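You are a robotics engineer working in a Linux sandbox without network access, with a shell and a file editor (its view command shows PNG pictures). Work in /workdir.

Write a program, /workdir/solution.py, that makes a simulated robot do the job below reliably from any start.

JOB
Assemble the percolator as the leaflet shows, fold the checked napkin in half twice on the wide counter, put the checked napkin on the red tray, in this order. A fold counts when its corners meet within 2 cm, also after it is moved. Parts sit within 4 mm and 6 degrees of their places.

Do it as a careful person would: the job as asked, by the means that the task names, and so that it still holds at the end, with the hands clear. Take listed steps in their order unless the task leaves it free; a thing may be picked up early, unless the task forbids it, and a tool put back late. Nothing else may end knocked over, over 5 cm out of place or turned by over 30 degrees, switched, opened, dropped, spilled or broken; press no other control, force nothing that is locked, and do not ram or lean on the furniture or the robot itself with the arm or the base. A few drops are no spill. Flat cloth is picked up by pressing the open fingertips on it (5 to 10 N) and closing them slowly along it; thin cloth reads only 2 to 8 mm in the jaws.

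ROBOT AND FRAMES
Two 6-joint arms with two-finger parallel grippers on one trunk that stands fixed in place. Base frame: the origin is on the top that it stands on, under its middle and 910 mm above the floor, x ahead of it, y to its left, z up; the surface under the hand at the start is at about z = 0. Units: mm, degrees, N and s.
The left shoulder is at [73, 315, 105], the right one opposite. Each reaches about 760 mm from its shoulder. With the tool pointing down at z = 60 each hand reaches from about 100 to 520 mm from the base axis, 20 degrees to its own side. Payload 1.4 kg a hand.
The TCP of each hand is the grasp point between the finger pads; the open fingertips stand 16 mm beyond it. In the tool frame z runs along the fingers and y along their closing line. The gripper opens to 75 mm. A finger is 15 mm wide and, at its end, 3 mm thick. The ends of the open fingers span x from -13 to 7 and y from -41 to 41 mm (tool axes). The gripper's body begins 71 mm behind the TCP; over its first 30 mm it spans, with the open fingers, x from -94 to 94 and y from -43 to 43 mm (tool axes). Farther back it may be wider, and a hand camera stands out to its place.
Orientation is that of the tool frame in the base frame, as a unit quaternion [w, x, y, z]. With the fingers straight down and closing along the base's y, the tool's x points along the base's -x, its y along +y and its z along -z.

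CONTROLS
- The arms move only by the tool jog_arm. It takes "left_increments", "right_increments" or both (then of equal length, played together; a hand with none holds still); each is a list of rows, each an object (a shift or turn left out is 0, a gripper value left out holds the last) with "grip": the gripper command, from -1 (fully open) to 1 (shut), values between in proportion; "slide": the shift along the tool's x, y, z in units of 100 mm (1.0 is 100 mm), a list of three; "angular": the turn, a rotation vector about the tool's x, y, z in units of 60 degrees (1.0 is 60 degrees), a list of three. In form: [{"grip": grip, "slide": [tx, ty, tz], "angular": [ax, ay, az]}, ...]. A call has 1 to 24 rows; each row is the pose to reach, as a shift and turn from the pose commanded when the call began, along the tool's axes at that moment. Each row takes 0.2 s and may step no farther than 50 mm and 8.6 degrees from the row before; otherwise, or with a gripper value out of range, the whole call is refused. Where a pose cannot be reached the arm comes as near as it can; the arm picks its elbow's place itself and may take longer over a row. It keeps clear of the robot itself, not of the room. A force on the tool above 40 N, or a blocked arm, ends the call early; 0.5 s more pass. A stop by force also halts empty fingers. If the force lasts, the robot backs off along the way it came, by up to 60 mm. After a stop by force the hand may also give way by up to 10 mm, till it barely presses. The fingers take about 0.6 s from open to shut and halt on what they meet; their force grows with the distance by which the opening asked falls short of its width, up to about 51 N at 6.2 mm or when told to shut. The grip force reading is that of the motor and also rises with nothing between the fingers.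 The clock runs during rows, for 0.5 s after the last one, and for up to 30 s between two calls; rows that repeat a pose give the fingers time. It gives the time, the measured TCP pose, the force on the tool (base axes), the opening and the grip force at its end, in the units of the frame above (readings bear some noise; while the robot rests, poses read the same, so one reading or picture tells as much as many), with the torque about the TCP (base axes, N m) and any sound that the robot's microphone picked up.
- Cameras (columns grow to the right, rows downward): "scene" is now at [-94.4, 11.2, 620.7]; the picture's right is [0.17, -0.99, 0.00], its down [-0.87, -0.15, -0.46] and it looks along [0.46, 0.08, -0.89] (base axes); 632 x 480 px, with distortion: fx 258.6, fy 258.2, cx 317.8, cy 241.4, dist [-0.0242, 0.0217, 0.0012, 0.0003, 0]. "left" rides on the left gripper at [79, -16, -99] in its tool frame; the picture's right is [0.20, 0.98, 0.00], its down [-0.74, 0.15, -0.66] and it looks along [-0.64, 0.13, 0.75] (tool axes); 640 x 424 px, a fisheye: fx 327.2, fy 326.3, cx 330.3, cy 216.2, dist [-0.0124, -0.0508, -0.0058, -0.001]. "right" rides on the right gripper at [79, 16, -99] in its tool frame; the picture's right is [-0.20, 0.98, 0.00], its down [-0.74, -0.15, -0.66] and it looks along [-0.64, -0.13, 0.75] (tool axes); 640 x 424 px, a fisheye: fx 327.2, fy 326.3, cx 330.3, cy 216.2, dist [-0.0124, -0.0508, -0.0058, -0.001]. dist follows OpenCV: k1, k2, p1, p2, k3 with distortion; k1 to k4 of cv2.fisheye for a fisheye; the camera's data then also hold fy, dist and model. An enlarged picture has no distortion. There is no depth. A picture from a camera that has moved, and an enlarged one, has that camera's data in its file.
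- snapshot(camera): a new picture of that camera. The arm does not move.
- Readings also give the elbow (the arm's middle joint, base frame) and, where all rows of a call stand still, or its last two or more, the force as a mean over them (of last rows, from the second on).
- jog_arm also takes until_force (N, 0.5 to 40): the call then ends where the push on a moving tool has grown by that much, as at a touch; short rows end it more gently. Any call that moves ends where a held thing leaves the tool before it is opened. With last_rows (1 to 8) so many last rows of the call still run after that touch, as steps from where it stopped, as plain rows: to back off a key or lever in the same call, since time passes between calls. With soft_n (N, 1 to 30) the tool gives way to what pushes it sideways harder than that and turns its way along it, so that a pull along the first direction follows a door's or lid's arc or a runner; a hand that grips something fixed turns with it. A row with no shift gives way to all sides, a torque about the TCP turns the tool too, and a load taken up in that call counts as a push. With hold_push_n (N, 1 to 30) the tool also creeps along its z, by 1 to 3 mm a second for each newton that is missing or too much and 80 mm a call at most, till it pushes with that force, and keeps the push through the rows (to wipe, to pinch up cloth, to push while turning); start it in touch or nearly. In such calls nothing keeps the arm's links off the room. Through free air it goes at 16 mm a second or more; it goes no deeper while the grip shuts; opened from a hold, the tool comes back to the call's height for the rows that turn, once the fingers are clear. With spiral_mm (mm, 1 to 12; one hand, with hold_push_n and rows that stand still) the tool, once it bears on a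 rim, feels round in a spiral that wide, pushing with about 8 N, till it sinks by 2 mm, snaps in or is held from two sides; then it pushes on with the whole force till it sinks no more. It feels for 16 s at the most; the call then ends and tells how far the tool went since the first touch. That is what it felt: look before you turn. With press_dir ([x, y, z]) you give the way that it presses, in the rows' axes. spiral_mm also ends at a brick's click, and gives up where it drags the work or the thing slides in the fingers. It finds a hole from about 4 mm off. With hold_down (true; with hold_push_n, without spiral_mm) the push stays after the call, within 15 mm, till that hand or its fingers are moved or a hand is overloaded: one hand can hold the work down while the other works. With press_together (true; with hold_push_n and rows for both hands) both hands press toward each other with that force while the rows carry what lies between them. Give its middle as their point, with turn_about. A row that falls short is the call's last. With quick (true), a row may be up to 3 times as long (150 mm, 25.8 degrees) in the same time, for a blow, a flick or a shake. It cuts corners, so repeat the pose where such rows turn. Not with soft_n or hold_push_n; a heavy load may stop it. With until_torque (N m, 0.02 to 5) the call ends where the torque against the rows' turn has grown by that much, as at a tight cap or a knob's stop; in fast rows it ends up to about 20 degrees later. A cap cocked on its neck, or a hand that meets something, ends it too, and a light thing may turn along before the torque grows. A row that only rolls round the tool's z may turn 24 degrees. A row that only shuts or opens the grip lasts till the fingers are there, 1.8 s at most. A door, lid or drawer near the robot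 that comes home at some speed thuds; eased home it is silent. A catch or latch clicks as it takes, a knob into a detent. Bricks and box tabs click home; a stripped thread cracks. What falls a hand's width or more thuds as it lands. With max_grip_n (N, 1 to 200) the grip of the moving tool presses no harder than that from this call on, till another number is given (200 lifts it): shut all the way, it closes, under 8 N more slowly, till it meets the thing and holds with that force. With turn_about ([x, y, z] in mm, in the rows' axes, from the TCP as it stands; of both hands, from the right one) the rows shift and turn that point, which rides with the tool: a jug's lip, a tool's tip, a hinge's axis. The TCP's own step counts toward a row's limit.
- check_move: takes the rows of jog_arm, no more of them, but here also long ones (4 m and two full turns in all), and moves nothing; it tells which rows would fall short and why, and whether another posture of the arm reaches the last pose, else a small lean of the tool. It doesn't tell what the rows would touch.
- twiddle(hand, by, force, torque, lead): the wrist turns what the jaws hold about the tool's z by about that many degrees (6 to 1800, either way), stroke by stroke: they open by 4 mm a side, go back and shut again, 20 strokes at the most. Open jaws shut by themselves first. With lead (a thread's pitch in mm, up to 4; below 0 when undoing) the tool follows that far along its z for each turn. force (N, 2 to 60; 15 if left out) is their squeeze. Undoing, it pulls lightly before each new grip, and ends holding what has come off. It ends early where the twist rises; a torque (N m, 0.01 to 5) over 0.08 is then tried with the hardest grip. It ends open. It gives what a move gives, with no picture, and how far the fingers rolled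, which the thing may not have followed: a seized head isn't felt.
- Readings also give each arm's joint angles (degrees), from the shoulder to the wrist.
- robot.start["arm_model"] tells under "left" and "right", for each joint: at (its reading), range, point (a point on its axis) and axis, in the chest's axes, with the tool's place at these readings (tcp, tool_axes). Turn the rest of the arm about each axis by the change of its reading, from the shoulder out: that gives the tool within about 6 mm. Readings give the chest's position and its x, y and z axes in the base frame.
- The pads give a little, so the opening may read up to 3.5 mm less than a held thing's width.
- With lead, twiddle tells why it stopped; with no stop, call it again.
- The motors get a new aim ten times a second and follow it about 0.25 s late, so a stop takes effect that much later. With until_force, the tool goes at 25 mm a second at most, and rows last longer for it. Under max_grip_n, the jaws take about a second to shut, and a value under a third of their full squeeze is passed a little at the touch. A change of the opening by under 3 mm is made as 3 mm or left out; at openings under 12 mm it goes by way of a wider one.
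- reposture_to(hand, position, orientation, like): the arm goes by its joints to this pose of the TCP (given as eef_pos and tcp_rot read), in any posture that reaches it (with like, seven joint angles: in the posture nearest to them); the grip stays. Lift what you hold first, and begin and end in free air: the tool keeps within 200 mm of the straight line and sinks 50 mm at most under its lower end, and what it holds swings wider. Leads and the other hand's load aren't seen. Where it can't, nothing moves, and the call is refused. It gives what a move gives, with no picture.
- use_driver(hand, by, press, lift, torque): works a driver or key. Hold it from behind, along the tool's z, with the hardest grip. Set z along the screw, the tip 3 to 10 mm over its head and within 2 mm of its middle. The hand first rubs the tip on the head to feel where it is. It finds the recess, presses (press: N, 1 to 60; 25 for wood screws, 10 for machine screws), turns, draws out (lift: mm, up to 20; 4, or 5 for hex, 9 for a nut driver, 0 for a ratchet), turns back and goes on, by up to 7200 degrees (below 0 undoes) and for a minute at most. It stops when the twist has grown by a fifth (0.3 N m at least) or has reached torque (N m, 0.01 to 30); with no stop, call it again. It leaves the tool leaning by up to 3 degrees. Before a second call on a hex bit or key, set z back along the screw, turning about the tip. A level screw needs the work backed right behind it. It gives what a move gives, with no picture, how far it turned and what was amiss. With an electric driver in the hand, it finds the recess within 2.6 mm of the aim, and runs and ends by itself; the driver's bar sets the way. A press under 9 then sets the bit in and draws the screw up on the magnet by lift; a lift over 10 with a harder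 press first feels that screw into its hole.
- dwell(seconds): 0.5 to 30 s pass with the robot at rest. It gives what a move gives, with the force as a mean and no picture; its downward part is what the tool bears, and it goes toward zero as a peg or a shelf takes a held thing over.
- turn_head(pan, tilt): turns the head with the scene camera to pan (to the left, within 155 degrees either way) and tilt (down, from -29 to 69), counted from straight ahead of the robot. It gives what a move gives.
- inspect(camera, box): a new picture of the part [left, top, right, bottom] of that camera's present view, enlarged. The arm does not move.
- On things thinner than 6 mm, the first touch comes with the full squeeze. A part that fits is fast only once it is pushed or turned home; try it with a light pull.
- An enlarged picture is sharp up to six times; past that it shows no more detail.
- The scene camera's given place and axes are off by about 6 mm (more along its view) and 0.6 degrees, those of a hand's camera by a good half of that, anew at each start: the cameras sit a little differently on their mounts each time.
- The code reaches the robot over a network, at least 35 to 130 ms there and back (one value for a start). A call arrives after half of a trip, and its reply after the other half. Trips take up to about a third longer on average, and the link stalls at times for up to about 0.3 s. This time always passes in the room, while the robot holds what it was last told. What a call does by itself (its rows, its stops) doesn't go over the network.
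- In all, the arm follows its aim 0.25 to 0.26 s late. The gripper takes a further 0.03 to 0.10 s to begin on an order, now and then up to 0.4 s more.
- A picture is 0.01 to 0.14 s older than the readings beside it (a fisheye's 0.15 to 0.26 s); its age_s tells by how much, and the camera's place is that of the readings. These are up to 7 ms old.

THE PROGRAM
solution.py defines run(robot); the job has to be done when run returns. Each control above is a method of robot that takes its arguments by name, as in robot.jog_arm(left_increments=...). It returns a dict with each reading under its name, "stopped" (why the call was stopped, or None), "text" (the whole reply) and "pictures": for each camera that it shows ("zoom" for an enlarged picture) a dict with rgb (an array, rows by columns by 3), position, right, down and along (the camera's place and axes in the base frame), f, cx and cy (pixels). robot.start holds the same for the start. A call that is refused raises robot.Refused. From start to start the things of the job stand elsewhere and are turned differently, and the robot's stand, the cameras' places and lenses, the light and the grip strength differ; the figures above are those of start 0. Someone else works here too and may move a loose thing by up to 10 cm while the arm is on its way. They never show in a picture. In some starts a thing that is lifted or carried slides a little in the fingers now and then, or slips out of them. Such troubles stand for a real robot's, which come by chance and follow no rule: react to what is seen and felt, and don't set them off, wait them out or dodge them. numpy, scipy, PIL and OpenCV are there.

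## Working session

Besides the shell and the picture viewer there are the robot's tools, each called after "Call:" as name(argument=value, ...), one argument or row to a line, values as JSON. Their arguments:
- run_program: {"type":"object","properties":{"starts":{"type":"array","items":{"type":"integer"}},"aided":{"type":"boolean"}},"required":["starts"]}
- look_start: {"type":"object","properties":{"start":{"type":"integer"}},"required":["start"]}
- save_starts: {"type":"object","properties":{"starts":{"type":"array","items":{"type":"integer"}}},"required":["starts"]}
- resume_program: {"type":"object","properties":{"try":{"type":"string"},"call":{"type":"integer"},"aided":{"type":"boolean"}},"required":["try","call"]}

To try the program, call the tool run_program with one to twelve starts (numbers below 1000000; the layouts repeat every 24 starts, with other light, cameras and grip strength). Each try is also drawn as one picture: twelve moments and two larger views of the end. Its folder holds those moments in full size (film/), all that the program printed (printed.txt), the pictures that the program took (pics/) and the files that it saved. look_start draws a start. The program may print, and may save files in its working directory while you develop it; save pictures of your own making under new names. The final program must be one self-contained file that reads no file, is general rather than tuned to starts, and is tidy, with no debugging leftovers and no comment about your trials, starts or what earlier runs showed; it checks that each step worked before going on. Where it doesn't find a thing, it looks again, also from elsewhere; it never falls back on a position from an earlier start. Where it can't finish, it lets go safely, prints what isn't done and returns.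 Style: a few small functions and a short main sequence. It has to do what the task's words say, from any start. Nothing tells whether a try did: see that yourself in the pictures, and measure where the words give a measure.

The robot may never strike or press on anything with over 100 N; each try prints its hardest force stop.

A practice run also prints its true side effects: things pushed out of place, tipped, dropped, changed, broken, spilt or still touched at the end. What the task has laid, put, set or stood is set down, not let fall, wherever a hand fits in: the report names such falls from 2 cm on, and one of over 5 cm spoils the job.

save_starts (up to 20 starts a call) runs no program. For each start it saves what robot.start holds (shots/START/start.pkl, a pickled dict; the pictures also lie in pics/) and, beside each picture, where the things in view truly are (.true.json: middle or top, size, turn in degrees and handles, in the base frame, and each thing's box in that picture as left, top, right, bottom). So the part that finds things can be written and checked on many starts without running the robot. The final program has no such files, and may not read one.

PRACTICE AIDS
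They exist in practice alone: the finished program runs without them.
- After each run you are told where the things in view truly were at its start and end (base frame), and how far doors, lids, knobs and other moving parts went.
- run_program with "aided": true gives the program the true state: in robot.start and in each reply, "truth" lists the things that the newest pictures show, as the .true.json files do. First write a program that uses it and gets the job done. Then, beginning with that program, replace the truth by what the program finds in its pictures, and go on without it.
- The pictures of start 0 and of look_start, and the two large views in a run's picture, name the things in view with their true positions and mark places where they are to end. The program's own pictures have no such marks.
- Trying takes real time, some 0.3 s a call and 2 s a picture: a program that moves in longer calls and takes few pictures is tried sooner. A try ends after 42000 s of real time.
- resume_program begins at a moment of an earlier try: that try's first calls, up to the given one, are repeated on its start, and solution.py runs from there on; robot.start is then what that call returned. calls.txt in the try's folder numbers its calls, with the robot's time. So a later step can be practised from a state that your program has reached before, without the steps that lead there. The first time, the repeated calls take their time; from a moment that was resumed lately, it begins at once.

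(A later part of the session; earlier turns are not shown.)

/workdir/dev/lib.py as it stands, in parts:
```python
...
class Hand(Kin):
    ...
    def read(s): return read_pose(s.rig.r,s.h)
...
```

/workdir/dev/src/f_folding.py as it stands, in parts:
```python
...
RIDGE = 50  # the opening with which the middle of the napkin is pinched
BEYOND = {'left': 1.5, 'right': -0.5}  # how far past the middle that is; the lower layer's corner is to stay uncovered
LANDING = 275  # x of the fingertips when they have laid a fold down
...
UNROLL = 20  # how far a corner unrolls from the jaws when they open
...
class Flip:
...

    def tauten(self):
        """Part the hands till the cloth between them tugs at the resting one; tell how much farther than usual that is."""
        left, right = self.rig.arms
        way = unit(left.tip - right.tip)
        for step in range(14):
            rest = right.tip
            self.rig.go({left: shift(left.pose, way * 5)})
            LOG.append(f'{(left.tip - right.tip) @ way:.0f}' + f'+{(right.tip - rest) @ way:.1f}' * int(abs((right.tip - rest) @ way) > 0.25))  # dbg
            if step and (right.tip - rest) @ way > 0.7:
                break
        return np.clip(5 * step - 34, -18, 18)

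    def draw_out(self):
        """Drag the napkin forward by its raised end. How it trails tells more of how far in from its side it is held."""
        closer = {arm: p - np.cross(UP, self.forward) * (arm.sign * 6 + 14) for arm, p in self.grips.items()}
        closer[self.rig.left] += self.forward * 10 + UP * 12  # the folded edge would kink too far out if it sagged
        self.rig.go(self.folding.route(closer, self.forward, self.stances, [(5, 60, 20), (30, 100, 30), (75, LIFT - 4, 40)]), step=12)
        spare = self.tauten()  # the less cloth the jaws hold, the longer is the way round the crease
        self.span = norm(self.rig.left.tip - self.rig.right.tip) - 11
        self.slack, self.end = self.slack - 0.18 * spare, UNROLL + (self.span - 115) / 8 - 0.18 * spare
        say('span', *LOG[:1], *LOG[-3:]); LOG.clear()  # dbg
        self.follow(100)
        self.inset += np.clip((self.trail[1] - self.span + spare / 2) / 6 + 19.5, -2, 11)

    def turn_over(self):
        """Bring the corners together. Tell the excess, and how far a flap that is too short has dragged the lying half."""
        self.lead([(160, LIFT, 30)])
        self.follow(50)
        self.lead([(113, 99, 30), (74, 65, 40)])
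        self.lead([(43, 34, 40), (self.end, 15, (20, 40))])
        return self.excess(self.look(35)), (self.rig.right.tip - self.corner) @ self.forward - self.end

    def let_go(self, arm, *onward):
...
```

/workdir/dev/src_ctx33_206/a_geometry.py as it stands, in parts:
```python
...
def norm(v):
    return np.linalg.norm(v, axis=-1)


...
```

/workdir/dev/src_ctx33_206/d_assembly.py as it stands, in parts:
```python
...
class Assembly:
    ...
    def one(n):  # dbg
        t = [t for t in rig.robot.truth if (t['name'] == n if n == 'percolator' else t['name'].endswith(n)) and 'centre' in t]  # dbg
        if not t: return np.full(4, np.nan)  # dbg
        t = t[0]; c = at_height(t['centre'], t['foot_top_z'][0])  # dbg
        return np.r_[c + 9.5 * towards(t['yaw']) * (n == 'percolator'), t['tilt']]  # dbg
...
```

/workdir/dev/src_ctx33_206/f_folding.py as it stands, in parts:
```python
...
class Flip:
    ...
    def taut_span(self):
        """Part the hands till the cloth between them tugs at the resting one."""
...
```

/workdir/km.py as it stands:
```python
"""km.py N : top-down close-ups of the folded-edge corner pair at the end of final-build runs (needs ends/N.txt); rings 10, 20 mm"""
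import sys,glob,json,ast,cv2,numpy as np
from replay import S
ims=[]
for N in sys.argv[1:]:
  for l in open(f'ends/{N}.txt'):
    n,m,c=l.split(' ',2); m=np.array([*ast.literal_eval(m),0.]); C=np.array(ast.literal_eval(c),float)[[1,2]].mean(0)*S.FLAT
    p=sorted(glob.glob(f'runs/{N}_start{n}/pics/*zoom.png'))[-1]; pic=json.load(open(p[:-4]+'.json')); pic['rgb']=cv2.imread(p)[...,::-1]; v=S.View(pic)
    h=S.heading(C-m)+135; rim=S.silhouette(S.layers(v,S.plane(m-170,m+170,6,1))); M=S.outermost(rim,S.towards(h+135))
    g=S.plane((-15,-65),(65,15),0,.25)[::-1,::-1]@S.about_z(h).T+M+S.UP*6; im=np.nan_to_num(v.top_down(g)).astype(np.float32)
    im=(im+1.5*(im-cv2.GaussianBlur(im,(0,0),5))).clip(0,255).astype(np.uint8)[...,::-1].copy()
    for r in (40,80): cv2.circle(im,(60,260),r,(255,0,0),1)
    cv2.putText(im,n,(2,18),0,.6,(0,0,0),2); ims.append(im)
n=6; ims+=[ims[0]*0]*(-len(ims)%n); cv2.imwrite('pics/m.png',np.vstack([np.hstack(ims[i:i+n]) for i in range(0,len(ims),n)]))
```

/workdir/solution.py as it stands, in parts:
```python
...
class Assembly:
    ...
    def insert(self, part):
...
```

```bash
cd /workdir; cat > /tmp/c.py <<'E'
import ast,numpy as np
ins={186:22,198:24,205:26,206:23.5,207:19.5}; lg={186:4,198:4,205:4,206:0,207:0}
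def load(b):
    out=[]
    for l in open(f'ends/{b}.txt'):
        n,m,c=l.split(' ',2); m=np.array(ast.literal_eval(m),float); C=np.array(ast.literal_eval(c),float); N=C[[1,2]].mean(0); d=complex(*(N[:2]-m)); h=d/abs(d)*np.exp(-1j*np.pi/4)
        z=(C[:,0]-N[0]+1j*(C[:,1]-N[1]))/h; P=np.c_[z.real,-z.imag,C[:,2]]; P[[0,3]]-=[lg[b],ins[b]-21,0]; out.append(P)
    return out
for name,bs in(('plain',(186,198)),('stroke',(205,206,207))):
    A=np.array(sum(map(load,bs),[])); c=A[:,[0,3]].mean(1); print(name,'mean',c.mean(0).round(1),'med',np.median(c,0).round(1),'sd',c.std(0).round(1),'Dsep',np.linalg.norm(A[:,0]-A[:,3],axis=1).mean().round(1))
    for dl in(-2,0,2,4):
        row=[]
        for dy in(-2,0,2,4):
            B=A.copy(); B[:,[0,3]]+=[dl,dy,0]; E=B[:,:,None]-B[:,None]; g=np.linalg.norm(E,axis=-1).max((1,2)); g2=np.linalg.norm(E[...,:2],axis=-1).max((1,2))
            row.append('%.2f/%.2f'%(np.mean(1/(1+np.exp((g-20)/1.5))),np.mean(1/(1+np.exp((g2-20)/1.5)))))
        print(' long',dl,row)
E
python3 /tmp/c.py; python3 km.py 207
```

```text
plain mean [-3.9 -3.1 10.4] med [-4.1 -4.8 10.5] sd [7.2 6.7 3.3] Dsep 11.5
 long -2 ['0.51/0.58', '0.56/0.61', '0.60/0.64', '0.63/0.66']
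 long 0 ['0.57/0.63', '0.62/0.66', '0.66/0.68', '0.68/0.70']
 long 2 ['0.62/0.66', '0.67/0.69', '0.70/0.72', '0.71/0.73']
 long 4 ['0.66/0.69', '0.70/0.72', '0.72/0.74', '0.73/0.75']
stroke mean [ 1.8  0.2 11.2] med [ 1.1 -0.8 11.5] sd [8.8 7.3 4.3] Dsep 10.0
 long -2 ['0.66/0.73', '0.67/0.73', '0.66/0.73', '0.64/0.70']
 long 0 ['0.68/0.74', '0.69/0.74', '0.67/0.73', '0.64/0.70']
 long 2 ['0.67/0.73', '0.67/0.72', '0.64/0.71', '0.61/0.67']
 long 4 ['0.63/0.69', '0.62/0.69', '0.60/0.67', '0.56/0.62']
```

View /workdir/pics/m.png

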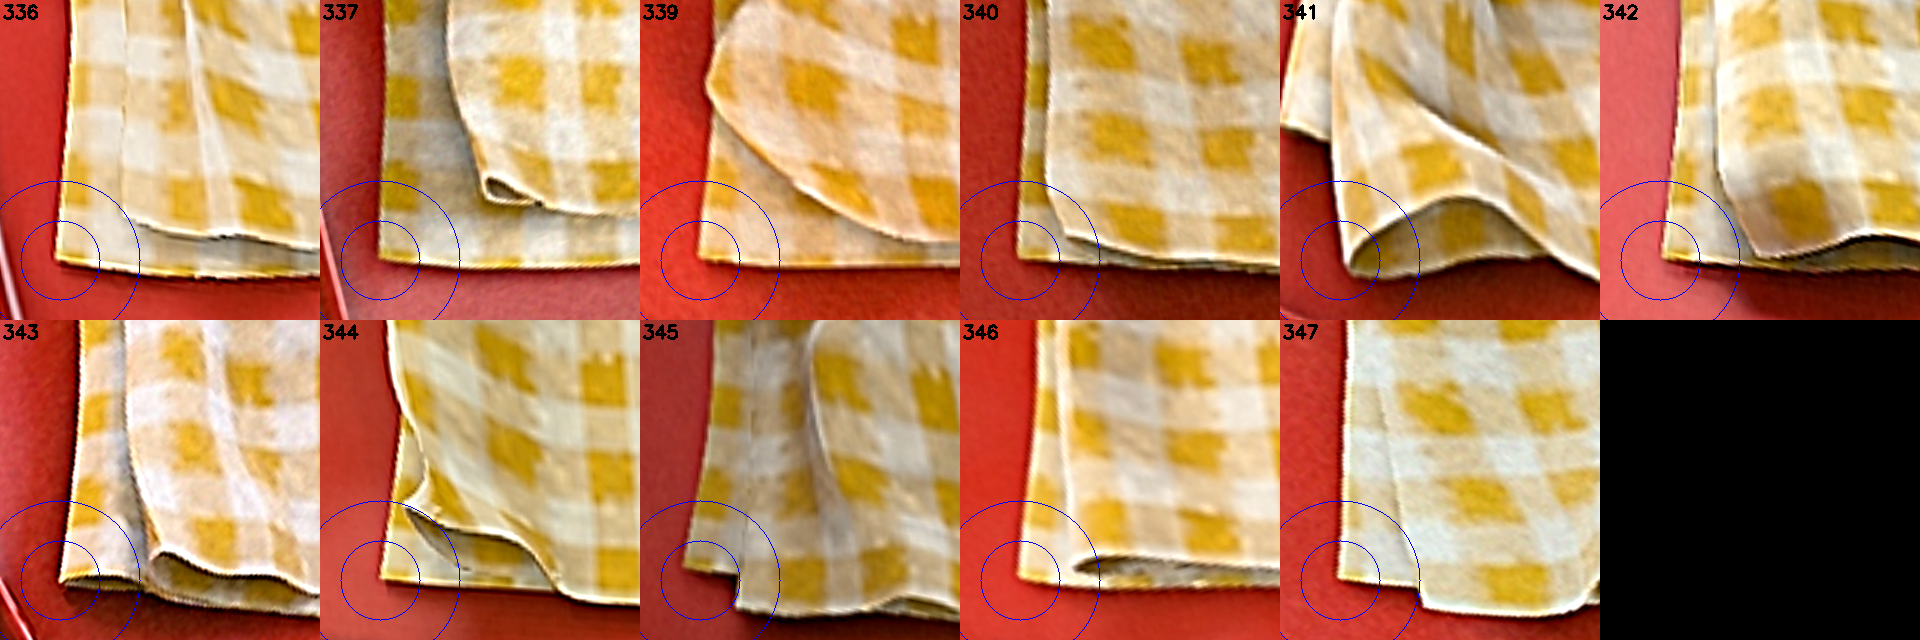

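```bash
cd /workdir; cat >> /tmp/c.py <<'E'
print()
for name,bs in(('plain',(186,198)),('stroke',(205,206,207))):
  A=np.array(sum(map(load,bs),[])); print(name,A.mean(0).round(1).tolist())
  for dr,dL in((0,0),(1,0),(2,0),(3,0),(1,1),(2,1),(2,2),(0,1)):
    best=[]
    for dl in range(-6,9):
      for dy in range(-6,9):
        B=A.copy(); B[:,2]+=[-(dr-dL),-2*dr,0]; B[:,3]+=[dr-dL,-2*dL,0]; B[:,[0,3]]+=[dl,dy,0]; g=np.linalg.norm(B[:,:,None]-B[:,None],axis=-1).max((1,2)); best.append((round(np.mean(1/(1+np.exp((g-20)/1.5))),3),dl,dy))
    print('  ',dr,dL,max(best))
E
python3 /tmp/c.py | tail -19; diff <(grep -v '# dbg' dev/src_ctx32_198/f_folding.py) <(grep -v '# dbg' dev/src/f_folding.py) | grep '^<'; for f in a_geometry b_robot e_cloth_vision g_delivery; do diff dev/src_ctx32_198/$f.py dev/src/$f.py; done
```

```text
plain [[-6.7, -5.3, 8.9], [-2.8, -2.3, 5.0], [2.8, 2.3, 5.4], [-1.1, -0.9, 11.8]]
   0 0 (np.float64(0.732), 7, 3)
   1 0 (np.float64(0.743), 6, 2)
   2 0 (np.float64(0.747), 5, 0)
   3 0 (np.float64(0.747), 3, -2)
   1 1 (np.float64(0.756), 7, 3)
   2 1 (np.float64(0.762), 6, 2)
   2 2 (np.float64(0.77), 6, 4)
   0 1 (np.float64(0.746), 7, 4)
stroke [[-0.3, -0.3, 10.5], [-2.6, -2.6, 5.0], [2.6, 2.6, 5.3], [3.8, 0.8, 11.8]]
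   0 0 (np.float64(0.685), 0, 0)
   1 0 (np.float64(0.714), -1, -2)
   2 0 (np.float64(0.727), -2, -3)
   3 0 (np.float64(0.725), -4, -3)
   1 1 (np.float64(0.703), 0, 0)
   2 1 (np.float64(0.726), -1, -2)
   2 2 (np.float64(0.708), 0, 0)
   0 1 (np.float64(0.667), 1, 1)
< UNROLL = 18  # how far a corner unrolls from the jaws when they open
<     a, b = bodies[0][:, None, :, None], bodies[1][:, None]
<     apart = np.min(norm(a[..., :3] - b[..., :3]) - a[..., 3] - b[..., 3], (2, 3))
<         self.slack = np.array([-6.0, -2.0])  # by how much the right and the left hand keep inside the usual arc
<     def taut_span(self):
<         """Part the hands till the cloth between them tugs at the resting one."""
<         return norm(left.tip - right.tip)
<         self.span = self.taut_span() - 11
<         self.inset += np.clip((self.trail[1] - self.span) / 6 + 24, 2, 15)
<         end = UNROLL + (self.span - 115) / 8
<         self.lead([(43, 34, 40), (end, 15, (20, 40))])
<         return self.excess(self.look(35)), (self.rig.right.tip - self.corner) @ self.forward - end
<     def let_go(self):
<         """One hand after the other opens a little and combs its corner out."""
<         for arm in rig.arms:
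<             rig.go({arm: shift(arm.pose, 9 * upper_side(arm.pose))}, step=4, width=20)
<             points = {other: other.tip + np.cross(UP, self.forward) * other.sign * 28 for other in rig.arms}
<             rig.go({arm: self.folding.route(points, self.forward, self.stances, [(-35, 0, 30), (-38, 35, 30)])[arm]}, step=10)
<         rig.go(self.folding.route({arm: arm.tip for arm in rig.arms}, self.forward, self.stances, [(30, 120, 45)]), step=15)
<         self.let_go()
5a6
> from itertools import takewhile
18c18
<     length = share * (np.abs(complex(*goal[:2]) - grip) + TOW)
---
>     length = share * (np.abs(complex(*goal[:2]) - grip) + TOW - 10)  # lifting the corner draws it on as well
```

```bash
cd /workdir; cp -r dev/src dev/src_ctx33_207; cp dev/src_ctx32_198/f_folding.py dev/src_ctx32_198/a_geometry.py dev/src/; python3 - <<'E'
import sys; sys.path.insert(0,'dev'); from ed import sub
sub('f_folding.py', '''    def taut_span(self):
        """Part the hands till the cloth between them tugs at the resting one."""''', '''    def tauten(self):
        """Part the hands till the cloth between them tugs at the resting one; tell how much farther than usual that is."""''')
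sub('f_folding.py', "        return norm(left.tip - right.tip)\n", "        return np.clip(5 * step - 34, -18, 18)\n")
sub('f_folding.py', "        self.span = self.taut_span() - 11\n", """        spare = self.tauten()  # the less cloth the jaws hold, the longer is the way round the crease
        self.span = norm(self.rig.left.tip - self.rig.right.tip) - 11
        self.slack, self.end = self.slack - 0.18 * spare, UNROLL + (self.span - 115) / 8 - 0.18 * spare
""")
sub('f_folding.py', "np.clip((self.trail[1] - self.span) / 6 + 24, 2, 15)", "np.clip((self.trail[1] - self.span + spare / 2) / 6 + 24, 2, 15)")
sub('f_folding.py', "        end = UNROLL + (self.span - 115) / 8\n", "")
sub('f_folding.py', "(end, 15, (20, 40))", "(self.end, 15, (20, 40))")
sub('f_folding.py', "@ self.forward - end\n", "@ self.forward - self.end\n")
sub('f_folding.py', "keep inside the usual arc\n", "keep inside the usual arc\n        self.end = UNROLL  # how far ahead of the lying corners the hands let go\n")
sub('f_folding.py', "np.array([-6.0, -2.0])", "np.array([-6.5, -3.0])")
sub('f_folding.py', "UNROLL = 18 ", "UNROLL = 17 ")
sub('f_folding.py', "'right': -0.5}", "'right': -1.5}")
E
python3 dev/build.py --final; cp solution.py dev/final_208.py; diff dev/final_198.py solution.py | grep '^>' ; python3 -c "import ast;ast.parse(open('solution.py').read())"; grep -n "takewhile\|taut_span\|between(" solution.py
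```

```text
1653 lines
>             seen = self.sight(arm.look(envelope(part, p, span + 4)), part, p, span)
>             if seen is not None:
>                 p = seen
>             elif stage < 2 or part is SPRING or len(self.missed) < 2:  # else the fingers and glare may just be hiding it
>                 raise Trouble(f'the {part.name} is not standing where it was seen')
> BEYOND = {'left': 1.5, 'right': -1.5}  # how far past the middle that is; the lower layer's corner is to stay uncovered
> UNROLL = 17  # how far a corner unrolls from the jaws when they open
>         self.slack = np.array([-6.5, -3.0])  # by how much the right and the left hand keep inside the usual arc
>         self.end = UNROLL  # how far ahead of the lying corners the hands let go
>     def tauten(self):
>         """Part the hands till the cloth between them tugs at the resting one; tell how much farther than usual that is."""
>         return np.clip(5 * step - 34, -18, 18)
>         spare = self.tauten()  # the less cloth the jaws hold, the longer is the way round the crease
>         self.span = norm(self.rig.left.tip - self.rig.right.tip) - 11
>         self.slack, self.end = self.slack - 0.18 * spare, UNROLL + (self.span - 115) / 8 - 0.18 * spare
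>         self.inset += np.clip((self.trail[1] - self.span + spare / 2) / 6 + 24, 2, 15)
>         self.lead([(43, 34, 40), (self.end, 15, (20, 40))])
>         return self.excess(self.look(35)), (self.rig.right.tip - self.corner) @ self.forward - self.end
>     length = share * (np.abs(complex(*goal[:2]) - grip) + TOW - 10)  # lifting the corner draws it on as well
```

```bash
cd /workdir && cmp solution.py dev/final_208.py && python3 -c "import ast;ast.parse(open('solution.py').read());print('ok')" && wc solution.py
```

```text
ok
 1653 10916 82875 solution.py
```

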